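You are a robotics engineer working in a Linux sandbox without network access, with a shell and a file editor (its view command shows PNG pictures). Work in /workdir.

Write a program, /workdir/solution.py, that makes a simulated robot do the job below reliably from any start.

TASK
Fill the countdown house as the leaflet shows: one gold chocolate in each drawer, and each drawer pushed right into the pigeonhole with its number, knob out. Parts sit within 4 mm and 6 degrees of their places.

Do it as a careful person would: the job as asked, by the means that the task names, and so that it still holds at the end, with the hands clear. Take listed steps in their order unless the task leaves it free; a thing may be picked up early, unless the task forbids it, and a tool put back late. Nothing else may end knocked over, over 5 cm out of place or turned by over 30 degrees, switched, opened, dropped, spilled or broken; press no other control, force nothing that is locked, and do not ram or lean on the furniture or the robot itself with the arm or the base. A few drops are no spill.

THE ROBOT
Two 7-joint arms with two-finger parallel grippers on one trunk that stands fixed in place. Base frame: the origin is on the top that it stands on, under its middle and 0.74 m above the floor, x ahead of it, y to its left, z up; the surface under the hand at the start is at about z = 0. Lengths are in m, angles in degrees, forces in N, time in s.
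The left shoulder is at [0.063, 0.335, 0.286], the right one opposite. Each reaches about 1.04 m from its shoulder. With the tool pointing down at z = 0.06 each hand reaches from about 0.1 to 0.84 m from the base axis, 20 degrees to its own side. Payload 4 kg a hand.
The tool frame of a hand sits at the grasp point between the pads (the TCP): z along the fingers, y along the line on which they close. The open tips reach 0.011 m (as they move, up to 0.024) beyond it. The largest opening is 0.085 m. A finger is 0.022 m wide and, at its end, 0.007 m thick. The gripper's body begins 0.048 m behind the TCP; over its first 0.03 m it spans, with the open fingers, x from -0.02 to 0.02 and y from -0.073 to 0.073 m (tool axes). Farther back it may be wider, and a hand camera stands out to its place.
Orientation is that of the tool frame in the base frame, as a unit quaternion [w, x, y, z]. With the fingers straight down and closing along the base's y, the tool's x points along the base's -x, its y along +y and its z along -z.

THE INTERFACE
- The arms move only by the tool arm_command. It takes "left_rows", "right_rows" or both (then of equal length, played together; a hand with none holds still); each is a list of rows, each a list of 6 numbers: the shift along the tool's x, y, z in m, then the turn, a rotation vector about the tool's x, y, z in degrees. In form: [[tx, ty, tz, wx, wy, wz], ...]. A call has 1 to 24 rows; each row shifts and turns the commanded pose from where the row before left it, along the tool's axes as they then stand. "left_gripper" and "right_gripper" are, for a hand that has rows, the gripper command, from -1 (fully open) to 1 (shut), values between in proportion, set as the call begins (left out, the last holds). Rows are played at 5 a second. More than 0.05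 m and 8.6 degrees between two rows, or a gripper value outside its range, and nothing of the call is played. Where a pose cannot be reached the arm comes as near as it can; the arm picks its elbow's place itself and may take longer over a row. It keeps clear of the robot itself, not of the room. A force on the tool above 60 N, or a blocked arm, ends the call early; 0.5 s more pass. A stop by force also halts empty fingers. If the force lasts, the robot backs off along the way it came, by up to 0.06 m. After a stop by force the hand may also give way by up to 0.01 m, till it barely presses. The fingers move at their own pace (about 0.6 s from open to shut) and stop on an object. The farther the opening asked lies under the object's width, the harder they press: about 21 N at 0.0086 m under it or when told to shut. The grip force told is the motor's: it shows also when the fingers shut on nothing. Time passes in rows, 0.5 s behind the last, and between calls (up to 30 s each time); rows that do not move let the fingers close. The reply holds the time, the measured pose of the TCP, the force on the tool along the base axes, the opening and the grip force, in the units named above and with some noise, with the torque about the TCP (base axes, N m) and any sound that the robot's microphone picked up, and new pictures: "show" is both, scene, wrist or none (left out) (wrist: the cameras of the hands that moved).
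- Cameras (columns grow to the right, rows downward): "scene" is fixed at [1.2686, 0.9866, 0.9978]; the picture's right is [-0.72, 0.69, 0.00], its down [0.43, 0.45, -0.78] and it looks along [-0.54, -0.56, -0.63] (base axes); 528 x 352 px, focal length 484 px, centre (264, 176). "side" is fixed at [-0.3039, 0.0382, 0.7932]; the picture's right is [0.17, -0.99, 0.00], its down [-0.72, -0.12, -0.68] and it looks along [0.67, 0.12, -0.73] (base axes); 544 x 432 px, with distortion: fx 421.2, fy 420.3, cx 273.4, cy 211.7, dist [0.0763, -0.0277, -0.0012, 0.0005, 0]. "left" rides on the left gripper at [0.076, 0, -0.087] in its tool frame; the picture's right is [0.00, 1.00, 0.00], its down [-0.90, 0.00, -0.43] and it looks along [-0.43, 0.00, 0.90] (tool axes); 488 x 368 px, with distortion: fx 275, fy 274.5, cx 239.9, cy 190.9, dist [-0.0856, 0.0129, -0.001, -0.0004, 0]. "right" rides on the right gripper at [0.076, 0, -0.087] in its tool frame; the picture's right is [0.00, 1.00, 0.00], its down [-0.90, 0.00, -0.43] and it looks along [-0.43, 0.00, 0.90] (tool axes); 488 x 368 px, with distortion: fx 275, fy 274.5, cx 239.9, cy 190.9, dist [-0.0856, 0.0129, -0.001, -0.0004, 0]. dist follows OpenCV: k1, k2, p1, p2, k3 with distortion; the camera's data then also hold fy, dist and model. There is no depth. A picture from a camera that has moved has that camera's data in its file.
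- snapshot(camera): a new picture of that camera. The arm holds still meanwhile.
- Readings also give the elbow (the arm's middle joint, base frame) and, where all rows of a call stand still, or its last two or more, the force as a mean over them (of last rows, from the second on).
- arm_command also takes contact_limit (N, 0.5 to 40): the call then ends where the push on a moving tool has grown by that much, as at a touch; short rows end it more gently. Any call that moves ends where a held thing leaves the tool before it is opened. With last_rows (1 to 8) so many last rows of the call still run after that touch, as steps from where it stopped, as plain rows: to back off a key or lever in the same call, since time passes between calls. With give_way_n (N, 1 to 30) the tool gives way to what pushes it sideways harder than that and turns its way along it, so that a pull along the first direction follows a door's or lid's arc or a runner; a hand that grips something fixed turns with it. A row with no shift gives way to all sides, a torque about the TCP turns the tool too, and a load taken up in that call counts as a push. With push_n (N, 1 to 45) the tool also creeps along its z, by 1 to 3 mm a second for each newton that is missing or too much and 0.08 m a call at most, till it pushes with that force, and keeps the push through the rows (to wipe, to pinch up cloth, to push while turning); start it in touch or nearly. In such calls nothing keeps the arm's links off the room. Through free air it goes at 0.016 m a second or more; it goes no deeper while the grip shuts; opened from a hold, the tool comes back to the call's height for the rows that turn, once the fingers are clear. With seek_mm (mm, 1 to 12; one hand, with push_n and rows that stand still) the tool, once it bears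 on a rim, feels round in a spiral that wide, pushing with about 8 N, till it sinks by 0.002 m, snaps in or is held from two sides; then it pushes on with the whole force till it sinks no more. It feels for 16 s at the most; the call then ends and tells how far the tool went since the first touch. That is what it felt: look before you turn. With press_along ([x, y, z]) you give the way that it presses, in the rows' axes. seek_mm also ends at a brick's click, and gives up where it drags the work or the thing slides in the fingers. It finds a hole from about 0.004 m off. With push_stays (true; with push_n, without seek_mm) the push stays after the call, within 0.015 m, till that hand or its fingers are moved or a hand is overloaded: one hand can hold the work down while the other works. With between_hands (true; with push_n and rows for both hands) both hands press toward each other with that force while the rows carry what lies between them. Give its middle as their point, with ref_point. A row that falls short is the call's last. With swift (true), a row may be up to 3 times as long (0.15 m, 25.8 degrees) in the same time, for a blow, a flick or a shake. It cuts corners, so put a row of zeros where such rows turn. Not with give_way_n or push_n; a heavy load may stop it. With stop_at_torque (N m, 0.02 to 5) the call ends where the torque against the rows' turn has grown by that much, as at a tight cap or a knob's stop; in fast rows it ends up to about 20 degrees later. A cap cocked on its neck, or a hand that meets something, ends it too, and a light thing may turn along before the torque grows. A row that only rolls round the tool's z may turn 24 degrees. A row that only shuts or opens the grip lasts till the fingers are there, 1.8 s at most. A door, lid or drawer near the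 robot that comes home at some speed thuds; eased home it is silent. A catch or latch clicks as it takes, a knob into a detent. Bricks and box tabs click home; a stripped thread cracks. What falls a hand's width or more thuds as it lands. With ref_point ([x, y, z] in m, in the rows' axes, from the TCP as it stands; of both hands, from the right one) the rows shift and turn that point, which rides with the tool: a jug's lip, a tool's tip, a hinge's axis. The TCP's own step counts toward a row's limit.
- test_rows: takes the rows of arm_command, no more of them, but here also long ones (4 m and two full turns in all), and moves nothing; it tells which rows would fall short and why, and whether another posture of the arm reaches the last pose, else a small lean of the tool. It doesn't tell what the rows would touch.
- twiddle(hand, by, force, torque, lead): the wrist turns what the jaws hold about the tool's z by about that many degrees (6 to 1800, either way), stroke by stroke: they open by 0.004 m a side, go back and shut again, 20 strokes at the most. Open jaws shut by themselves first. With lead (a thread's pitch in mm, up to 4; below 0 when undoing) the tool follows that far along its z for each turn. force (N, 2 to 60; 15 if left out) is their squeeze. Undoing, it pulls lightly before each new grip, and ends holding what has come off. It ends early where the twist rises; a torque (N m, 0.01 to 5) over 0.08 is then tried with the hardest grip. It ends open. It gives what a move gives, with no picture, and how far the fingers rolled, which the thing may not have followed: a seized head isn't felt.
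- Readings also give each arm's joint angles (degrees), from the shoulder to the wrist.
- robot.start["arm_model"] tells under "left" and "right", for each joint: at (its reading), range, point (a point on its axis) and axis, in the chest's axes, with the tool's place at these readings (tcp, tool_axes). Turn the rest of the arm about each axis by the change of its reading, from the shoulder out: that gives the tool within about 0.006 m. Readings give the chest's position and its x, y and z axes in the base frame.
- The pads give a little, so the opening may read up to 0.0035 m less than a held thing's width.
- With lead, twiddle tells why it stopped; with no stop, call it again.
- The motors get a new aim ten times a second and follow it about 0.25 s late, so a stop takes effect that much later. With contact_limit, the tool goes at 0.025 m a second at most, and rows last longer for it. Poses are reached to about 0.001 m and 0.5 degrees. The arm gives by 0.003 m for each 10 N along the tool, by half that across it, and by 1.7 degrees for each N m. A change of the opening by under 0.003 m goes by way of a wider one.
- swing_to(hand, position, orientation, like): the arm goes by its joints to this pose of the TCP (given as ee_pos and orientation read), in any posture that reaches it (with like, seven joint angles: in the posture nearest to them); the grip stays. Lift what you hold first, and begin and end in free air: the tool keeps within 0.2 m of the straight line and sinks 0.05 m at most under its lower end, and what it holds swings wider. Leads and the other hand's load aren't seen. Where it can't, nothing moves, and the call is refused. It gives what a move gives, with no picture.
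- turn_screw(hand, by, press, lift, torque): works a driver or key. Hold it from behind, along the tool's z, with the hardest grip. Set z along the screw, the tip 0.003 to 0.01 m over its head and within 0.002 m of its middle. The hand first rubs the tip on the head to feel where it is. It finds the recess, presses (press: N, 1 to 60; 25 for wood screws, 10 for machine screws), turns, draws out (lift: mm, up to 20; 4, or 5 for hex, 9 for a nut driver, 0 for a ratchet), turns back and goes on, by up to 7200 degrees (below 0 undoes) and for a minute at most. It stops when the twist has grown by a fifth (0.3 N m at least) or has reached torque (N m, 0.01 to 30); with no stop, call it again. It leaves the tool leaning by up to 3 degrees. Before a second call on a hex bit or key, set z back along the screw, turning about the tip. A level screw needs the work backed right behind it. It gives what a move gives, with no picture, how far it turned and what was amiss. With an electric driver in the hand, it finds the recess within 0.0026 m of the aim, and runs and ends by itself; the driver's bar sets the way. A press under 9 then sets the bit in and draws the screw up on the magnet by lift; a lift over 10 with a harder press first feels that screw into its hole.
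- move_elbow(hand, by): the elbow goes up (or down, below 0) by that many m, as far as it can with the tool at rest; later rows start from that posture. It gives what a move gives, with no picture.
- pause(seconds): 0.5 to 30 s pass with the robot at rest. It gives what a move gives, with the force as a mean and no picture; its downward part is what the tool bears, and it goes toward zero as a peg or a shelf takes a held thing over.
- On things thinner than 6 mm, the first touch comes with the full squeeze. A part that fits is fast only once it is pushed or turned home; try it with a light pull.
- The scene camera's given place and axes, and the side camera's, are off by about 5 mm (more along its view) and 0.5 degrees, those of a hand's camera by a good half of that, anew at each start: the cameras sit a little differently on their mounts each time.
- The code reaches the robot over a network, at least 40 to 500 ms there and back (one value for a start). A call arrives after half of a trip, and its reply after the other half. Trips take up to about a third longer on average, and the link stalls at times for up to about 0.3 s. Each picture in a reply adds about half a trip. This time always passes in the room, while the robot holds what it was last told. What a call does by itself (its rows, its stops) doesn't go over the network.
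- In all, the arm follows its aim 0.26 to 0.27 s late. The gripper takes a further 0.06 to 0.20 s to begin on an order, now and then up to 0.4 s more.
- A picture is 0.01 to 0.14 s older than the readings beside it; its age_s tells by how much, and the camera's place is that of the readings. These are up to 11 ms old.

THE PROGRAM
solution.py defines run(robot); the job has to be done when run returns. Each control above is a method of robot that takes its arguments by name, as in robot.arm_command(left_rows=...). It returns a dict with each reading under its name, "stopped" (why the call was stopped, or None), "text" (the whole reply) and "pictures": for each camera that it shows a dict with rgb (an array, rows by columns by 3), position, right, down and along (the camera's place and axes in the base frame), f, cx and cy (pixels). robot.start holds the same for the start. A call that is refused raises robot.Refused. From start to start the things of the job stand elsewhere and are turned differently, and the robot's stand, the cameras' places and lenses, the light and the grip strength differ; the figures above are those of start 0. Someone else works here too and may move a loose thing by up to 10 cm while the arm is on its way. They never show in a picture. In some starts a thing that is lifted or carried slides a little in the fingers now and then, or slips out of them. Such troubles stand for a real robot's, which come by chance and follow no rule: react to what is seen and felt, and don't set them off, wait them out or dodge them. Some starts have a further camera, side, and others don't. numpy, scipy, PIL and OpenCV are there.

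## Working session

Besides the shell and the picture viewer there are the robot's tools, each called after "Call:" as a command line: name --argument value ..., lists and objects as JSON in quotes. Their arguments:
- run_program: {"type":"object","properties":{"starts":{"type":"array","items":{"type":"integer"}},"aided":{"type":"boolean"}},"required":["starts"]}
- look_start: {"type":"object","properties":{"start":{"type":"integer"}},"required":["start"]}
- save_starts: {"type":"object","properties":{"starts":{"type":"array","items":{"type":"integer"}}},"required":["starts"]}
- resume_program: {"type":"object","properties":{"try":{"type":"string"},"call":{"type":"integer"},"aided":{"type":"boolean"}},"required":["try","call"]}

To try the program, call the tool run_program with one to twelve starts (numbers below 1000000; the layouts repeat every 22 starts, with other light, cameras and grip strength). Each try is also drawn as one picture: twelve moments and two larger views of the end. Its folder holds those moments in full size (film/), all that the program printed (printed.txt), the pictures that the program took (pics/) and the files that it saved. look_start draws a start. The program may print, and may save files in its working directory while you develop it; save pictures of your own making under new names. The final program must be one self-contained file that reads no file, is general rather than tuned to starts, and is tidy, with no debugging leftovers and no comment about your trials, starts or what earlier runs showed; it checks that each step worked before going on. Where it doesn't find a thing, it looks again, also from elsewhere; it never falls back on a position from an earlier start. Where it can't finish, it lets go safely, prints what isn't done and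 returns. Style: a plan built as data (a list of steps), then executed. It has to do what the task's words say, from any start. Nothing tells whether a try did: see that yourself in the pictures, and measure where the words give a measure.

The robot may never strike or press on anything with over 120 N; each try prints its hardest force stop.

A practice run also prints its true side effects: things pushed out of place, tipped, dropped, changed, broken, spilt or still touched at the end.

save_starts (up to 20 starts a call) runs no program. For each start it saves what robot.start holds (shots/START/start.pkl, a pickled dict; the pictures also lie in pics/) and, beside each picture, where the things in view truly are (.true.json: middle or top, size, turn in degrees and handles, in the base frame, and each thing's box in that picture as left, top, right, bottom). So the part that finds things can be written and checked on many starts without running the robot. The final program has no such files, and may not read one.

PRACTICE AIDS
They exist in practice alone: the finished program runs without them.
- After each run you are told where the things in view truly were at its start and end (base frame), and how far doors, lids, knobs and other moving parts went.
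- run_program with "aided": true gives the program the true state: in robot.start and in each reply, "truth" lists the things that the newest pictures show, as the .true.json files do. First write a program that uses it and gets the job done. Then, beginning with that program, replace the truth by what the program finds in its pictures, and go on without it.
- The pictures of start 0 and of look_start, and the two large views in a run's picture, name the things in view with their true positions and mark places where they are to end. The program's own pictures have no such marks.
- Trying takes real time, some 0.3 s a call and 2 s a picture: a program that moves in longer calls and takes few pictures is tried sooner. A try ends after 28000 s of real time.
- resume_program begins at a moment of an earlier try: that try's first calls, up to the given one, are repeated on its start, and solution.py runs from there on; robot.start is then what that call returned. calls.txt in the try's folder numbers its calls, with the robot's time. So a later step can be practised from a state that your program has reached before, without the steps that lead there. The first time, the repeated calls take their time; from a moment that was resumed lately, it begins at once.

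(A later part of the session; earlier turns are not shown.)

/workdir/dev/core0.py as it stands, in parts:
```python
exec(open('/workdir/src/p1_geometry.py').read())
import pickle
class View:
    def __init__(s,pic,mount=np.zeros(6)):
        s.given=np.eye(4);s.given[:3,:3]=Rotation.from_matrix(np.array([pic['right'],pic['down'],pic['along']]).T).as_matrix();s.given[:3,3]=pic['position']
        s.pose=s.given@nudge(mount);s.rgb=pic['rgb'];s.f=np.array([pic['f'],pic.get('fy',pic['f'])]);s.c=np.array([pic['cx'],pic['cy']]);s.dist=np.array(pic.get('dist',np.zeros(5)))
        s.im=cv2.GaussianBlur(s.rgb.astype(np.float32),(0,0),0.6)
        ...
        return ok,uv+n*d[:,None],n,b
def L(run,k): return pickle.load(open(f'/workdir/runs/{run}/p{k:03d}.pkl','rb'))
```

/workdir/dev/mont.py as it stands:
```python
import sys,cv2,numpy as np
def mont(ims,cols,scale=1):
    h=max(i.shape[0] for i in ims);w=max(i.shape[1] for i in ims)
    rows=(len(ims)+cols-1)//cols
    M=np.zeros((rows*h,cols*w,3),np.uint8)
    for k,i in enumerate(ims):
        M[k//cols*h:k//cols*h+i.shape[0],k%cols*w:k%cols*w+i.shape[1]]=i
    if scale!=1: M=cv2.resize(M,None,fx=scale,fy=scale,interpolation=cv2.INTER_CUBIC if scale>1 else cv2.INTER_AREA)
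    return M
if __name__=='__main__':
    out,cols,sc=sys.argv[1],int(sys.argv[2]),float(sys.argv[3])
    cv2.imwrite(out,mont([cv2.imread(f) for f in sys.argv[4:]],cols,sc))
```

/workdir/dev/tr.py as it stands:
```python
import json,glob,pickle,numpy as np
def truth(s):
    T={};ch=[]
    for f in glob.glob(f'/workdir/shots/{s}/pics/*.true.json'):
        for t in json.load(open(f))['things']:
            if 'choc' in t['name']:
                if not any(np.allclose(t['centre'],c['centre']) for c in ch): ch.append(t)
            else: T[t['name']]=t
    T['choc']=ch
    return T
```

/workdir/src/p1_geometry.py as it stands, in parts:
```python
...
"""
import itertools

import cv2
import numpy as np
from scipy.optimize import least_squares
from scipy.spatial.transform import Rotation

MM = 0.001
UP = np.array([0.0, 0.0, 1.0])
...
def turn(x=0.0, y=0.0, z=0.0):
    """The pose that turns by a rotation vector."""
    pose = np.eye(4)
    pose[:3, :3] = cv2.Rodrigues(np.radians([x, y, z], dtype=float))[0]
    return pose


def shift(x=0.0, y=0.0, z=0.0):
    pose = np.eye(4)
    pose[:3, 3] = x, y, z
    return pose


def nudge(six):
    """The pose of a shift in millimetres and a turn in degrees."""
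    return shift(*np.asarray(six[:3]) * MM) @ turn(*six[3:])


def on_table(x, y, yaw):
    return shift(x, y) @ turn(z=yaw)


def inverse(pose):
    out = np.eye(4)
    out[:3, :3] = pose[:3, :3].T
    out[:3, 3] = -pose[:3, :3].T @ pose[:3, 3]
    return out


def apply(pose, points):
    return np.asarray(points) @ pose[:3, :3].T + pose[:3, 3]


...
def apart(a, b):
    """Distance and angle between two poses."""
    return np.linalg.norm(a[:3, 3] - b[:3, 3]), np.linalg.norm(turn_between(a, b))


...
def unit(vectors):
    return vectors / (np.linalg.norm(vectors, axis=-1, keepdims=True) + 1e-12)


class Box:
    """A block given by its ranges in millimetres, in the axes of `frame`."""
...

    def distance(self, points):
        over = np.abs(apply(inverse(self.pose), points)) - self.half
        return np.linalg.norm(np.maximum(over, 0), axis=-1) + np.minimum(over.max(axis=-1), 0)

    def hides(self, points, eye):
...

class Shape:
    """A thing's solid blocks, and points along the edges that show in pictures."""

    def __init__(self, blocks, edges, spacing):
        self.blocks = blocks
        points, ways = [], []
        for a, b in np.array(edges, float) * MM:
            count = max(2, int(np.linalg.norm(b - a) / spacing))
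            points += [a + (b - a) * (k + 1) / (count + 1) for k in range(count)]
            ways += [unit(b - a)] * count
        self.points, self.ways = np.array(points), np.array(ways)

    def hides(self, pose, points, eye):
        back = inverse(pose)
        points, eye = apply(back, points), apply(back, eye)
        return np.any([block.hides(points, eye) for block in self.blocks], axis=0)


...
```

View /workdir/dev/a.png

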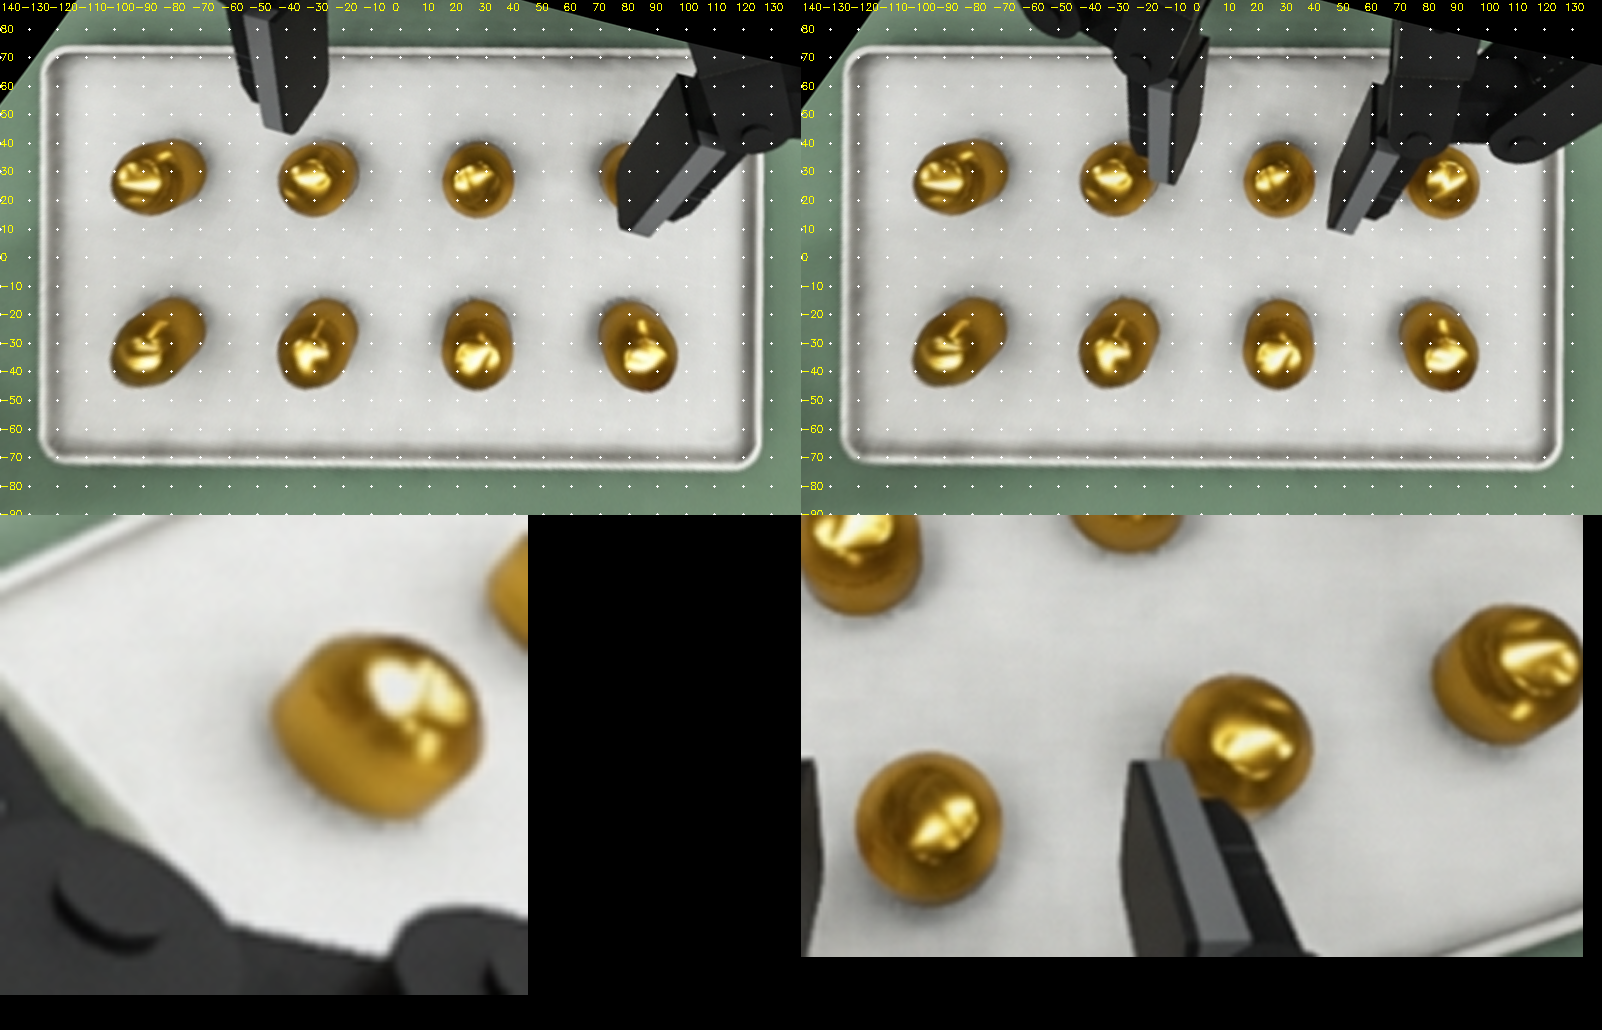

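```bash
cd /workdir; python3 - <<'E'
s=open('src/p1_geometry.py').read()
s=s[:s.index('class Shape:')].rstrip()+'\n\n\n'
s=s.replace('''    def distance(self, points):''','''    def at(self, pose):
        moved = copy.copy(self)
        moved.pose = pose @ self.pose
        return moved

    def distance(self, points):''').replace("import itertools\n","import copy\nimport itertools\n").replace("from scipy.optimize import least_squares\n","")
open('src/p1_geometry.py','w').write(s)
E
cat > src/p2_things.py <<'E'
# ---------------------------------------------------------------- the things

# The leaflet's order, which is that of the numbers on drawers and pigeonholes.
COLOURS = ("red", "orange", "yellow", "green", "teal", "blue", "purple", "pink")

# Hue from, hue to, least and most saturation, least brightness.
PAINT = {
    "red": (-7, 12, 0.38, 1, 0.10), "orange": (14, 30, 0.55, 1, 0.15),
    "yellow": (37, 62, 0.48, 1, 0.15), "green": (92, 142, 0.36, 1, 0.06),
    "teal": (156, 196, 0.30, 1, 0.06), "blue": (206, 240, 0.30, 1, 0.07),
    "purple": (252, 304, 0.26, 1, 0.06), "pink": (-42, -2, 0.20, 0.68, 0.22),
    "gold": (27, 54, 0.50, 1, 0.12), "wood": (18, 46, 0.24, 0.80, 0.18),
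    "navy": (205, 250, 0.15, 1, 0.04), "white": (-180, 180, 0, 0.22, 0.50),
}


def chain(*corners):
    return list(zip(corners, corners[1:]))


def mirrored(edges):
    return list(edges) + [tuple((-x, y, z) for x, y, z in edge) for edge in edges]


def grid(xs, ys, zs, frame=np.eye(4)):
    return apply(frame, np.array(list(itertools.product(xs, ys, zs)), float) * MM)


class Shape:
    """A thing's blocks, points along its edges, and points of known paint on its surface."""

    def __init__(self, blocks, edges, spacing, painted):
        self.blocks, self.painted = blocks, painted
        points, ways = [], []
        for a, b in np.array(edges, float) * MM:
            count = max(1, int(np.linalg.norm(b - a) / (spacing * MM)))
            points += [a + (b - a) * (k + 1) / (count + 1) for k in range(count)]
            ways += [unit(b - a)] * count
        self.points, self.ways = np.array(points), np.array(ways)

    def in_sight(self, points, eye):
        return ~np.any([block.hides(points, eye) for block in self.blocks], axis=0)

    def edges(self, eye):
        """The edge points that show from `eye`, and the directions of their edges."""
        seen = self.in_sight(self.points, eye)
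        return self.points[seen], self.ways[seen]

    def paints(self, eye):
        return [(paint, points[self.in_sight(points, eye)]) for paint, points in self.painted]

    def at(self, pose):
        return [block.at(pose) for block in self.blocks]


class Chocolate(Shape):
    """A cylinder with a dome: its only edge is its outline."""

    RADIUS, SHOULDER, HEIGHT = 12 * MM, 11.5 * MM, 21 * MM

    def __init__(self):
        ring = np.array([apply(turn(z=a), (9 * MM, 0, 11 * MM)) for a in range(0, 360, 30)])
        self.blocks, self.painted = [Box((-11, 11), (-11, 11), (0, 21))], [("gold", ring)]

    def edges(self, eye):
        ray = unit(UP * self.SHOULDER - eye)
        across = unit(np.cross(ray, (1.0, 0.01, 0.0)))
        angles = np.radians(np.arange(0, 360, 10))[:, None]
        outward = np.cos(angles) * across + np.sin(angles) * np.cross(ray, across)
        axes = np.array([self.RADIUS, self.RADIUS, self.HEIGHT - self.SHOULDER])
        dome = unit(outward * axes) * axes + UP * self.SHOULDER
        foot = unit(outward * (1, 1, 0)) * self.RADIUS
        return np.where(outward[:, 2:] >= 0, dome, foot), np.cross(ray, outward)

    def paints(self, eye):
        return self.painted


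# A drawer's origin is the middle of its front's lower edge.
DRAWER_WIDTH, DRAWER_LENGTH, DRAWER_HEIGHT, DRAWER_FLOOR = 50 * MM, 57 * MM, 42 * MM, 3 * MM
DRAWER_MIDDLE = np.array([0, 28.5, 19]) * MM
KNOB_WIDTH, KNOB_HEIGHT = 14 * MM, 15 * MM


def drawer_shape(colour):
    blocks = [Box((-25, 25), (0, 3), (0, 42)), Box((-25, 25), (54, 57), (0, 38)),
              Box((-25, -22), (0, 57), (0, 38)), Box((22, 25), (0, 57), (0, 38)),
              Box((-25, 25), (0, 57), (0, 3)), Box((-6.5, 6.5), (-18, 0), (8.5, 21.5))]
    edges = [((-25, y, z), (25, y, z)) for y, z in ((0, 42), (0, 0), (57, 38), (57, 0))]
    edges += [((-22, y, z), (22, y, z)) for y, z in ((3, 42), (54, 38), (54, 3))]
    edges += mirrored(chain((25, 5, 38), (25, 57, 38), (25, 57, 0), (25, 0, 0), (25, 0, 42))
                      + [((22, 5, 38), (22, 54, 38))])
    body = np.vstack([grid((-23.5, 23.5), (8, 22, 36, 50), (38,)),
                      grid((-15, 0, 15), (1.5,), (42,)), grid((-15, 0, 15), (55.5,), (38,)),
                      grid((-25, -22, 22, 25), (9, 29, 48), (9, 30)),
                      grid((-17, 17), (0, 3, 54, 57), (9, 30)),
                      grid((-17, 17), (9, 29, 48), (0,))])
    knob = np.vstack([grid((-3, 3), (-10, -14), (8.5, 21.5)), grid((-3, 3), (-18,), (12, 18)),
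                      grid((-6.5, 6.5), (-10, -14), (12, 18))])
    return Shape(blocks, edges, 5, [(colour, body), ("wood", knob)])


# The house's origin is the middle of its plinth's underside.
HOUSE_FRONT, HOLE_PITCH, HOLE_FLOORS = -50.5, 58, (85, 35)
HOLE_WIDTH, HOLE_HEIGHT = 53, 45


def pigeonhole(colour):
    """Where a drawer sits in the house when it is right in."""
    row, column = divmod(COLOURS.index(colour), 4)
    return shift((column - 1.5) * HOLE_PITCH * MM, HOUSE_FRONT * MM, HOLE_FLOORS[row] * MM)


def house_shape():
    front, back, ridge, slope = HOUSE_FRONT, 15, 218, 0.63
    blocks = [Box((-133, 133), (front - 1, 53), (0, 35)),
              Box((-118.5, 118.5), (front, back), (80, 85)),
              Box((-118.5, 118.5), (front, back), (130, 135)),
              Box((-118.5, 118.5), (back - 5, back), (35, 135)),
              Box((-80, 80), (front, back), (135, 160)), Box((-40, 40), (front, back), (160, 186))]
    edges, roof = [], []
    for wall in np.arange(-2, 3) * HOLE_PITCH:
        blocks.append(Box((wall - 2.5, wall + 2.5), (front, back), (35, 130)))
        edges += [((wall + side, front, z + 2), (wall + side, front, z + HOLE_HEIGHT))
                  for side in (-2.7, 2.7) for z in HOLE_FLOORS]
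    for middle in (np.arange(4) - 1.5) * HOLE_PITCH:
        edges += [((middle - 27, front, z), (middle + 27, front, z)) for z in (80, 85, 130, 135)]
    for side in (-1, 1):
        frame = shift(z=ridge * MM) @ turn(y=side * np.degrees(np.arctan(slope)))
        blocks.append(Box((0, side * 157), (front - 3, back + 3), (-5, 0), frame))
        roof.append(grid(side * np.linspace(10, 147, 7), (front + 4, -17, back - 4), (0,), frame))
    eaves = ridge - 133 * slope
    edges += mirrored(chain((0, front - 3, ridge), (133, front - 3, eaves), (133, back + 3, eaves),
                            (0, back + 3, ridge))
                      + [((0, front - 3, ridge - 6), (130, front - 3, ridge - 6 - 130 * slope))]
                      + chain((0, front - 1, 0), (133, front - 1, 0), (133, front - 1, 35),
                              (133, 53, 35), (0, 53, 35)))
    wood = np.vstack([grid(np.linspace(-120, 120, 7), (front - 1, 53), (10, 25)),
                      grid(np.linspace(-120, 120, 7), (30, 45), (35,)),
                      grid((-133, 133), (-35, 0, 35), (10, 25)),
                      grid((-118.5, 118.5), (-35, 0), (55, 100))])
    gable = np.vstack([grid((-75, 75), (front,), (141, 150)), grid((-45, 45), (front,), (160,)),
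                       grid((-20, 20), (front,), (183,))])
    return Shape(blocks, edges, 9, [("red", np.vstack(roof)), ("wood", wood), ("navy", gable)])


def leaflet_shape():
    lean = turn(x=-30)
    corners = grid((-210, 210), (0,), (0, 297), lean)[[0, 1, 3, 2, 0]] / MM
    margin = np.vstack([grid((-204, 204), (0,), np.linspace(15, 285, 10), lean),
                        grid(np.linspace(-190, 190, 10), (0,), (4, 292), lean)])
    plan = grid(np.linspace(105, 185, 5), (0,), (25, 35), lean)
    blocks = [Box((-210, 210), (0, 25), (12, 297), lean), Box((-210, 210), (20, 184), (0, 25)),
              Box((-210, 210), (90, 184), (0, 140))]
    return Shape(blocks, chain(*corners), 15, [("white", margin), ("red", plan)])


def tray_shape():
    rim = chain((-125, -73, 9), (125, -73, 9), (125, 73, 9), (-125, 73, 9), (-125, -73, 9))
    blocks = [Box((-125, 125), (y, y + 4), (0, 9)) for y in (-73, 69)]
    blocks += [Box((x, x + 4), (-73, 73), (0, 9)) for x in (-125, 121)]
    floor = grid(np.linspace(-110, 110, 5), (-56, 0, 56), (4,))
    return Shape(blocks, rim, 12, [("white", floor)])


TRAY_FLOOR = 4 * MM
CHOCOLATE = Chocolate()
SHAPES = {colour: drawer_shape(colour) for colour in COLOURS}
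SHAPES.update(house=house_shape(), leaflet=leaflet_shape(), tray=tray_shape())

# The hand, in its tool frame.
CAMERA_TURN = turn(y=-25.5) @ turn(z=90)
CAMERA = shift(0.076, 0, -0.0866) @ CAMERA_TURN


def fingertip(opening):
    """How far the fingertips reach beyond the tool point."""
    return np.sqrt(0.057 ** 2 - (opening / 2 - 0.005) ** 2) - 0.0326


def finger_blocks(opening):
    tip, pad = fingertip(opening) / MM, opening / 2 / MM
    ranges = [((-11, 11), (pad, pad + 7), (tip - 37, tip)),
              ((-7.5, 7.5), (pad + 7, pad + 13), (tip - 37, tip - 6)),
              ((-14, 14), (pad, pad + 17), (tip - 50, tip - 37)),
              ((-15, 15), (pad / 2, pad + 31), (tip - 62, tip - 43)),
              ((-18, 18), (0, pad / 2 + 52), (-56, -44)),
              ((-20, 20), (0, pad / 4 + 63), (-92, -56))]
    return [Box(x, (side * y[0], side * y[1]), z) for x, y, z in ranges for side in (-1, 1)]


HAND_BLOCKS = [Box((-58, -30), (-24, 24), (-120, -79)), Box((64, 100), (-17, 17), (-114, -80)),
               Box((30, 82), (-48, 48), (-170, -138))]


E
cat > src/p3_vision.py <<'E'
# ---------------------------------------------------------------- pictures

def camera_pose(picture):
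    pose = shift(*picture["position"])
    axes = np.array([picture["right"], picture["down"], picture["along"]], float).T
    pose[:3, :3] = Rotation.from_matrix(axes).as_matrix()
    return pose


class View:
    """A picture and its camera. `mount` corrects the camera's given place."""

    def __init__(self, picture, mount=np.eye(4), opening=None):
        self.given = camera_pose(picture)
        self.pose = self.given @ mount
        self.focal = np.array([picture["f"], picture.get("fy", picture["f"])], float)
        self.centre = np.array([picture["cx"], picture["cy"]], float)
        self.lens = np.array(picture.get("dist", np.zeros(5)), float)
        self.image = cv2.GaussianBlur(np.asarray(picture["rgb"], np.float32), (0, 0), 0.6)
        self.hsv = cv2.cvtColor(self.image / 255, cv2.COLOR_RGB2HSV)
        self.cache = {}
        clear = np.zeros(self.image.shape[:2], np.uint8)
        clear[3:-3, 3:-3] = 1
        for block in finger_blocks(opening) if opening is not None else ():
            corners = self.pixels(apply(inverse(CAMERA @ mount), block.corners()))
            outline = cv2.convexHull(corners.round().astype(np.int32))
            cv2.fillConvexPoly(clear, outline, 0)
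            cv2.polylines(clear, [outline], True, 0, 9)
        self.clear = clear.astype(np.float32)

    @property
    def eye(self):
        return self.pose[:3, 3]

    def pixels(self, points):
        """Project points given in the camera's axes."""
        flat = np.clip(points[..., :2] / np.maximum(points[..., 2:], 1e-3), -1.4, 1.4)
        x, y = flat[..., 0], flat[..., 1]
        k1, k2, p1, p2, k3 = self.lens
        r2 = x * x + y * y
        gain = 1 + r2 * (k1 + r2 * (k2 + r2 * k3))
        bent = np.stack([x * gain + 2 * p1 * x * y + p2 * (r2 + 2 * x * x),
                         y * gain + p1 * (r2 + 2 * y * y) + 2 * p2 * x * y], axis=-1)
        return bent * self.focal + self.centre

    def project(self, points):
        return self.pixels(apply(inverse(self.pose), points))

    def at_height(self, pixels, height):
        """Where the rays through these pixels meet a level plane."""
        pixels = (np.reshape(pixels, (-1, 1, 2)) - self.centre) / self.focal
        flat = cv2.undistortPoints(pixels, np.eye(3), self.lens)[:, 0]
        rays = np.c_[flat, np.ones(len(flat))] @ self.pose[:3, :3].T
        return self.eye + rays * ((height - self.eye[2]) / np.minimum(rays[:, 2:], -1e-3))

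    def scale(self, point):
        """Pixels per metre at a point."""
        return self.focal[0] / max(apply(inverse(self.pose), point)[2], 0.02)

    @staticmethod
    def read(image, pixels):
        columns = np.clip(np.rint(pixels[..., 0]), 0, image.shape[1] - 1).astype(int)
        rows = np.clip(np.rint(pixels[..., 1]), 0, image.shape[0] - 1).astype(int)
        return image[rows, columns]

    def shows(self, points, hiders=()):
        """Which of the points lie in the picture, clear of the fingers and of these blocks."""
        seen = self.read(self.clear, self.project(points)) > 0
        for block in hiders:
            seen &= ~block.hides(points, self.eye)
        return seen

    def paint(self, name):
        if name not in self.cache:
            low, high, least, most, light = PAINT[name]
            hue, saturation, value = np.moveaxis(self.hsv, -1, 0)
            mask = ((hue - low) % 360 <= high - low) & (value >= light)
            self.cache[name] = self.clear * (mask & (saturation >= least) & (saturation <= most))
        return self.cache[name]

    def blobs(self, name, height, least, most):
        """Middles of the patches of a paint with an area in this range, largest first."""
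        mask = cv2.morphologyEx(self.paint(name), cv2.MORPH_CLOSE, np.ones((3, 3)))
        found = []
        for outline in cv2.findContours(mask.astype(np.uint8), cv2.RETR_EXTERNAL,
                                        cv2.CHAIN_APPROX_SIMPLE)[0]:
            moments = cv2.moments(cv2.convexHull(outline))
            if moments["m00"] < 12:
                continue
            middle = self.at_height(np.array([moments["m10"], moments["m01"]]) / moments["m00"],
                                    height)[0]
            area = cv2.contourArea(outline) / self.scale(middle) ** 2
            if least <= area <= most and np.linalg.norm(middle[:2]) < 1.15:
                found.append((area, middle))
        return [middle for _, middle in sorted(found, key=lambda blob: -blob[0])]

    def edge_maps(self, blur):
        """How strong an edge is at each pixel, for eight directions of its normal."""
        level = max(0, int(round(2 * np.log2(max(blur, 0.7) / 0.7))))
        if level not in self.cache:
            sigma = 0.7 * 2 ** (level / 2)
            smooth = cv2.GaussianBlur(np.sqrt(self.image + 10), (0, 0), sigma)
            gx, gy = (cv2.Sobel(smooth, cv2.CV_32F, *way) * np.float32((sigma + 0.5) / 8)
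                      for way in ((1, 0), (0, 1)))
            xx, xy, yy = (np.einsum("ijk,ijk->ij", a, b) for a, b in ((gx, gx), (gx, gy), (gy, gy)))
            across = [np.sqrt(np.abs(xx * np.cos(a) ** 2 + xy * np.sin(2 * a) + yy * np.sin(a) ** 2),
                              dtype=np.float32) for a in np.arange(8) * np.pi / 8]
            maps = np.maximum(np.array(across) - np.roll(across, 4, axis=0), 0)
            self.cache[level] = maps / (maps + 0.8) * self.clear
        return self.cache[level]

    def normals(self, points, ways):
        pixels = self.project(points)
        along = unit(self.project(points + ways * MM) - pixels)
        return pixels, along[:, ::-1] * (1, -1)

    def nearest_edges(self, pixels, normals, reach):
        """The offset along each normal to a strong edge close by, and that edge's strength."""
        offsets = np.arange(-reach - 1, reach + 1.01, 0.25)
        profile = 0
        for aside in (-1.5, 0, 1.5):
            line = (pixels + normals[:, ::-1] * (aside, -aside))[:, None]
            line = (line + normals[:, None] * offsets[:, None]).astype(np.float32)
            profile = profile + cv2.remap(self.image, line[..., 0], line[..., 1], cv2.INTER_CUBIC,
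                                          borderMode=cv2.BORDER_REPLICATE) / 3
        slope = np.linalg.norm(profile[:, 4:] - profile[:, :-4], axis=-1)
        before, here, after, offsets = slope[:, :-2], slope[:, 1:-1], slope[:, 2:], offsets[3:-3]
        merit = ((here >= before) & (here > after)) * here * np.exp(-(offsets / reach) ** 2)
        best = np.arange(len(merit)), merit.argmax(axis=1)
        bend = np.minimum(before[best] - 2 * here[best] + after[best], -1e-6)
        found = offsets[best[1]] + 0.125 * np.clip((before[best] - after[best]) / bend, -1, 1)
        return found, here[best] * (merit[best] > 0)


# ---------------------------------------------------------------- fitting shapes to pictures

LEVEL = (20, 20, 0, 0, 0, 20)       # how freely a pose may change, in mm and degrees
FREE = (20, 20, 20, 20, 20, 20)
FAINT = 4.0                         # the weakest edge that counts, in grey levels per pixel


class Sighting:
    """A shape's edge points at a pose, paired with the edges that a picture shows there."""

    def __init__(self, view, shape, pose, reach, hiders=()):
        points, ways = shape.edges(apply(inverse(pose), view.eye))
        seen = view.shows(apply(pose, points), hiders)
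        self.view, self.points, self.share = view, points[seen], seen.mean()
        self.pixels = self.normals = np.zeros((0, 2))
        self.offsets = self.weights = np.zeros(0)
        if seen.any():
            self.pixels, self.normals = view.normals(apply(pose, self.points),
                                                     ways[seen] @ pose[:3, :3].T)
            self.offsets, strength = view.nearest_edges(self.pixels, self.normals, reach)
            self.weights = (strength > FAINT) * np.minimum(strength / 20, 1)

    def misfit(self, pose, camera):
        pixels = self.view.pixels(apply(inverse(camera) @ pose, self.points))
        return (((pixels - self.pixels) * self.normals).sum(axis=1) - self.offsets) * self.weights

    def support(self):
        """The share of the edge points in sight that have an edge right at them."""
        return ((np.abs(self.offsets) < 1.0) & (self.weights > 0)).sum() / max(len(self.points), 8)


def solve(misfit, values, freedom):
    """Robust least squares; `freedom` tells how far from zero each value is likely to be."""
    values, freedom = np.array(values, float), np.array(freedom, float)
    free = np.flatnonzero(freedom)
    errors = misfit(values)
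    slopes = np.array([(misfit(values + step) - errors) / 0.01
                       for step in np.eye(len(values))[free] * 0.01]).T
    prior, change = 1 / freedom[free] ** 2, np.zeros(len(free))
    for width in (3.0, 1.5, 0.8, 0.5, 0.5):
        weighted = slopes.T / (1 + ((errors + slopes @ change) / width) ** 2)
        change = -np.linalg.solve(weighted @ slopes + np.diag(prior),
                                  weighted @ errors + prior * values[free])
    values[free] += change
    return values


def refine(view, shape, pose, freedom=LEVEL, hiders=(), reaches=(3, 2, 1.5, 1.5)):
    """Move a pose till the shape's edges lie on those of the picture."""
    def moved(six):
        return shift(*pose[:3, 3]) @ nudge(six) @ shift(*-pose[:3, 3]) @ pose

    six = np.zeros(6)
    for reach in reaches:
        sighting = Sighting(view, shape, moved(six), reach, hiders)
        if len(sighting.points) < 8:
            break
        six = solve(lambda values: sighting.misfit(moved(values), view.pose), six, freedom)
    return moved(six)


def paint_shares(view, shape, pose, moves, hiders=()):
    """For each paint of a shape and each move of it, the share of its points that have it."""
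    shares = []
    for name, points in shape.paints(apply(inverse(pose), view.eye)):
        points = apply(pose, points)
        for block in hiders:
            points = points[~block.hides(points, view.eye)]
        pixels = view.project(points + moves[:, None])
        hits, seen = (view.read(image, pixels).sum(axis=1) for image in (view.paint(name), view.clear))
        shares.append((hits + 0.4) / (seen + 0.25 * (len(points) - seen) + 1))
    return np.array(shares)


def best_move(view, shape, pose, step, count, hiders=()):
    """Slide a pose over a level grid; the best score and the pose that has it."""
    moves = grid(*[np.arange(-count, count + 1) * step / MM] * 2, (0,))
    points, ways = shape.edges(apply(inverse(pose), view.eye))
    thin = max(1, len(points) // 70)
    points, ways = apply(pose, points[::thin]), ways[::thin] @ pose[:3, :3].T
    normals = view.normals(points, ways)[1]
    way = np.rint(np.arctan2(normals[:, 1], normals[:, 0]) / np.pi * 8).astype(int) % 8
    maps = view.edge_maps(0.45 * step * view.scale(pose[:3, 3]))
    pixels = np.clip(np.rint(view.project(points + moves[:, None])), 0,
                     (maps.shape[2] - 1, maps.shape[1] - 1)).astype(int)
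    paints = paint_shares(view, shape, pose, moves, hiders)
    scores = 2 * maps[way, pixels[..., 1], pixels[..., 0]].mean(axis=1) + paints[0]
    scores += 0.3 * paints[1:].sum(axis=0)
    return scores.max(), shift(*moves[scores.argmax()]) @ pose


class Find:
    """A pose of a shape, and how well a picture bears it out."""

    def __init__(self, view, shape, pose, hiders=()):
        sighting = Sighting(view, shape, pose, 1.5, hiders)
        self.pose, self.share, self.support = pose, sighting.share, sighting.support()
        self.paints = paint_shares(view, shape, pose, np.zeros((1, 3)), hiders)[:, 0]
        self.merit = self.support + 0.5 * self.paints[0] + 0.15 * self.paints[1:].sum()

    def holds(self, support=0.6, share=0.6):
        return self.support >= support and self.share >= share and self.paints[0] >= 0.55


def spun(pose, middle, angle):
    """The pose turned about the upright line through its point `middle`."""
    pivot = apply(pose, middle)
    return shift(*pivot) @ turn(z=angle) @ shift(*-pivot) @ pose


def search(view, shape, poses, middle, step, count, spin, hiders=(), keep=4):
    """The best find near any of these poses, which lie `spin` degrees apart."""
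    rough = sorted((best_move(view, shape, pose, step, count, hiders) for pose in poses),
                   key=lambda tried: -tried[0])
    kept = []
    for _, pose in rough:
        if len(kept) < keep and all(apart(pose, other)[1] > 2.5 * spin for other in kept):
            kept.append(pose)
    finds = []
    for pose in kept:
        for part in (0.4, 0.16):
            pose = max((best_move(view, shape, spun(pose, middle, k * part * spin), part * step, 2,
                                  hiders) for k in (-1, 0, 1)), key=lambda tried: tried[0])[1]
        finds.append(Find(view, shape, refine(view, shape, pose, hiders=hiders), hiders))
    return max(finds, key=lambda find: find.merit)


def all_round(place, middle, spin, rest=np.eye(4), span=360):
    """Poses that put the point `middle` of a thing resting so over a place, at every yaw."""
    x, y, _ = apply(rest, middle)
    return [on_table(*place[:2], yaw) @ shift(-x, -y) @ rest for yaw in np.arange(0, span, spin)]


def best_of(finds, *limits):
    finds = [find for find in finds if find.holds(*limits)]
    return max(finds, key=lambda find: find.merit) if finds else None


# Paint, height and area of a large thing's patch, and the point of it that lies about there.
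LANDMARKS = {"house": ("red", 0.17, 0.0035, 0.05, (0, -0.018, 0)),
             "leaflet": ("white", 0.12, 0.03, 0.3, (0, 0.07, 0)),
             "tray": ("white", 0.005, 0.008, 0.06, (0, 0, 0))}


def find_landmark(view, name):
    paint, height, least, most, middle = LANDMARKS[name]
    step, count = (0.016, 9) if name == "leaflet" else (0.011, 7)
    finds = [search(view, SHAPES[name], all_round(place, middle, 8), middle, step, count, 8)
             for place in view.blobs(paint, height, least, most)[:3]]
    return best_of(finds, 0.5, 0.5)


def resting(rotation):
    """The pose of a drawer that is turned so and touches the table."""
    lowest = min(block.corners()[:, 2].min() for block in SHAPES["red"].at(rotation))
    return shift(z=-lowest) @ rotation


UPRIGHT = [np.eye(4)]
TIPPED = [resting(rotation) for rotation in (turn(y=90), turn(y=-90), turn(x=-90), turn(x=184),
                                             turn(x=131))]


def find_drawer(view, colour, rests=UPRIGHT, hiders=()):
    finds = []
    for place in view.blobs(colour, 0.024, 0.0005, 0.008)[:3]:
        if np.any([block.distance(place) < 0.005 for block in hiders]):
            continue
        for rest in rests:
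            finds.append(search(view, SHAPES[colour], all_round(place, DRAWER_MIDDLE, 10, rest),
                                DRAWER_MIDDLE, 0.004, 3, 10, hiders))
    return best_of(finds)


def find_chocolates(view, floor_at, hiders=()):
    """Poses of the chocolates in sight; `floor_at` tells how high the ground is at a place."""
    poses = []
    for place in view.blobs("gold", 0.014, 0.00025, 0.0008):
        pose = shift(*place[:2], floor_at(place))
        pose = best_move(view, CHOCOLATE, pose, 0.0015, 3)[1]
        find = Find(view, CHOCOLATE, refine(view, CHOCOLATE, pose, (20, 20, 0, 0, 0, 0)), hiders)
        if find.holds(0.7, 0.75):
            poses.append(find.pose)
    return poses


def calibrate(views, seen):
    """The camera's place on its mount, from (view, name, pose) of things seen from several sides."""
    names = sorted({name for _, name, _ in seen})
    start = {name: pose for _, name, pose in seen}
    values = np.zeros(6 + 6 * len(names))
    freedom = (4, 4, 4, 0.5, 0.5, 0.5) + LEVEL * len(names)

    def poses(values):
        return {name: start[name] @ nudge(six) for name, six in zip(names, values[6:].reshape(-1, 6))}

    for view in views:
        view.first = view.pose
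    sightings = [(name, Sighting(view, SHAPES[name], pose, 1.5)) for view, name, pose in seen]

    def misfit(values):
        mount, placed = nudge(values[:6]), poses(values)
        return np.concatenate([sighting.misfit(placed[name], sighting.view.given @ mount)
                               for name, sighting in sightings])

    for _ in range(4):
        values = solve(misfit, values, freedom)
    return nudge(values[:6])


E
cat > dev/core.py <<'E'
import glob as _g,pickle,time,sys
sys.path.insert(0,'/workdir/dev')
for _f in sorted(_g.glob('/workdir/src/p*.py')): exec(compile(open(_f).read(),_f,'exec'))
from mont import mont
from tr import truth
np.set_printoptions(suppress=True,linewidth=170,precision=2)
def L(run,k): return pickle.load(open(f'/workdir/runs/{run}/p{k:03d}.pkl','rb'))
def tpose(t):
    T=on_table(*t['centre'][:2],t['yaw'])
    return T@shift(y=-.0195) if 'drawer' in t['name'] else T
def draw(v,items,s=2):
    im=cv2.resize(v.image.astype(np.uint8)[...,::-1]*(0.6+0.4*v.clear[...,None]),None,fx=s,fy=s,interpolation=cv2.INTER_CUBIC).clip(0,255).astype(np.uint8)
    for sh,T in items:
        P,W=sh.edges(apply(inverse(T),v.eye))
        for u in v.project(apply(T,P)): cv2.circle(im,tuple(((u+.5)*s-.5).round().astype(int)),1,(255,0,255),-1)
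        for nm,P in sh.paints(apply(inverse(T),v.eye))[1:]:
            for u in v.project(apply(T,P)): cv2.circle(im,tuple(((u+.5)*s-.5).round().astype(int)),1,(255,255,0),-1)
    return im
E
cat > dev/t1.py <<'E'
exec(open('/workdir/dev/core.py').read())
ims=[]
for s in list(range(26))+[44,45]:
    T=truth(s);st=pickle.load(open(f'/workdir/shots/{s}/start.pkl','rb'))
    v=View(st['pictures']['scene']);t0=time.time();out=f'{s}:';it=[]
    for n in LANDMARKS:
        f=find_landmark(v,n)
        if f is None: out+=f' {n} NONE';continue
        out+=f' {n} {f.support:.2f} {f.paints}';it.append((SHAPES[n],f.pose))
        if n=='house': out+=' err %.0fmm %.1f'%tuple(np.array(apart(f.pose,tpose(T['countdown house'])))*[1000,1])
    t1=time.time()
    for c in COLOURS:
        f=find_drawer(v,c)
        if f: it.append((SHAPES[c],f.pose))
        out+=' -' if f is None else ' %.0f/%.0f'%tuple(np.array(apart(f.pose,tpose(T[c+' little drawer'])))*[1000,1])
    print(out,'t %.1f %.1f'%(t1-t0,time.time()-t1));ims.append(draw(v,it,1.5))
cv2.imwrite('a.png',mont([ims[k] for k in(0,8,13,26)],2))
E
cd dev; python3 t1.py
```

```text
0: house 0.84 [0.73 0.94 0.6 ] err 14mm 1.3 leaflet NONE tray NONE 11/2 9/1 12/2 8/2 9/2 11/1 8/1 12/1 t 0.4 1.2
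1: house 0.85 [0.99 0.87 0.71] err 16mm 0.6 leaflet NONE tray NONE 14/3 14/1 14/1 11/0 14/0 14/1 13/2 12/1 t 0.4 1.6
2: house 0.88 [0.85 0.62 0.04] err 10mm 0.0 leaflet NONE tray NONE 5/0 - 11/0 6/1 60/179 7/1 6/2 5/0 t 0.4 1.6
3: house 0.97 [0.97 0.84 0.04] err 1mm 0.0 leaflet NONE tray 0.86 [0.57] 2/2 2/1 0/5 4/1 2/1 3/0 3/1 4/0 t 0.6 1.7
4: house 0.90 [0.99 0.8  0.04] err 18mm 0.5 leaflet NONE tray NONE 19/2 16/4 19/3 14/3 18/2 18/2 15/3 15/1 t 0.4 1.2
5: house 0.85 [0.93 0.98 0.49] err 8mm 0.1 leaflet 0.99 [0.91 0.76] tray 0.95 [0.9] 8/0 6/1 9/1 6/1 7/1 6/2 7/1 - t 1.3 1.5
6: house 0.90 [0.99 0.91 0.04] err 4mm 0.6 leaflet NONE tray NONE 4/1 3/1 5/7 2/1 4/2 4/2 2/1 3/1 t 0.4 1.4
7: house 0.85 [0.99 0.64 0.6 ] err 13mm 1.5 leaflet NONE tray NONE 9/2 11/2 11/2 7/0 64/179 10/2 7/3 9/1 t 0.4 1.2
8: house 0.88 [0.96 0.94 0.93] err 8mm 0.6 leaflet NONE tray NONE 6/3 37/85 3/0 3/0 5/1 7/1 5/1 7/1 t 0.4 1.4
9: house 0.93 [0.8  0.73 0.06] err 3mm 0.2 leaflet NONE tray 0.58 [0.85] 3/2 3/3 4/2 4/3 4/1 3/2 3/1 2/1 t 0.7 1.3
10: house 0.89 [0.97 0.63 0.06] err 4mm 0.5 leaflet NONE tray NONE 5/1 3/2 6/2 4/0 5/3 5/2 3/2 6/2 t 0.5 1.5
11: house 0.93 [0.99 0.91 0.04] err 6mm 0.3 leaflet NONE tray 0.70 [0.65] 5/1 6/2 5/2 52/177 4/1 5/0 4/1 7/2 t 0.8 1.3
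12: house 0.85 [0.99 0.73 0.04] err 6mm 0.5 leaflet NONE tray NONE 7/3 63/174 7/2 7/1 10/3 8/3 8/3 6/1 t 0.7 1.4
13: house 0.82 [0.8  0.94 0.6 ] err 16mm 0.4 leaflet NONE tray NONE 16/1 15/0 42/180 16/1 15/0 15/1 15/2 16/1 t 0.4 1.3
14: house 0.83 [0.97 0.98 0.49] err 9mm 0.2 leaflet NONE tray NONE 10/3 7/1 7/1 8/0 8/0 9/1 8/0 9/3 t 0.3 1.6
15: house 0.91 [0.97 0.98 0.71] err 9mm 0.4 leaflet 0.91 [0.9  0.76] tray 1.00 [0.96] 11/0 12/0 13/2 12/0 11/0 12/1 12/1 - t 0.9 1.4
16: house 0.91 [0.92 0.91 0.04] err 10mm 0.1 leaflet NONE tray NONE 9/3 12/5 10/2 7/3 10/0 10/0 11/4 10/1 t 0.3 1.4
17: house 0.92 [0.99 0.98 0.04] err 15mm 0.7 leaflet 0.74 [0.57 0.04] tray 0.69 [0.9] 13/3 11/0 14/2 11/2 15/2 13/1 11/2 11/1 t 1.0 1.5
18: house 0.83 [0.97 0.87 0.04] err 2mm 0.5 leaflet NONE tray NONE 1/2 2/2 4/1 3/1 3/2 1/1 2/1 2/1 t 0.5 1.6
19: house 0.95 [0.94 0.37 0.4 ] err 32mm 179.1 leaflet 0.74 [0.86 0.04] tray 0.80 [0.65] 13/1 11/2 9/1 11/0 10/1 11/2 10/1 10/1 t 0.8 1.3
20: house 0.86 [0.99 0.98 0.4 ] err 12mm 0.2 leaflet 0.50 [0.91 0.04] tray NONE 11/0 - 11/2 11/2 49/179 11/0 10/1 11/2 t 0.6 1.2
21: house 0.82 [0.96 0.98 0.04] err 10mm 0.3 leaflet 0.76 [0.6  0.04] tray 0.56 [0.84] 10/5 7/4 8/4 8/2 9/0 10/3 7/3 8/0 t 1.0 1.4
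22: house 0.81 [0.87 0.69 0.04] err 28mm 0.8 leaflet NONE tray NONE 13/3 17/0 24/1 11/2 18/3 17/1 15/1 14/3 t 0.4 1.4
23: house 0.88 [0.89 0.98 0.6 ] err 15mm 0.2 leaflet NONE tray 0.76 [0.69] 17/2 15/2 15/0 17/0 20/6 17/4 15/0 26/91 t 0.5 1.5
24: house 0.84 [0.85 0.98 0.04] err 17mm 0.4 leaflet NONE tray NONE 11/1 11/3 13/2 8/4 12/0 10/0 8/1 9/1 t 1.1 1.4
25: house 0.95 [0.97 0.87 0.04] err 11mm 0.2 leaflet NONE tray 0.55 [0.9] 12/0 10/0 12/4 12/1 11/0 12/1 12/2 12/1 t 0.5 1.5
44: house 0.71 [0.99 0.89 0.4 ] err 7mm 0.1 leaflet NONE tray NONE 6/1 - - 7/0 50/179 7/2 6/3 7/1 t 0.4 1.1
45: house 0.87 [0.99 0.98 0.27] err 6mm 0.7 leaflet NONE tray NONE 9/0 10/5 5/1 9/0 8/2 8/0 8/3 13/6 t 0.4 1.3
```

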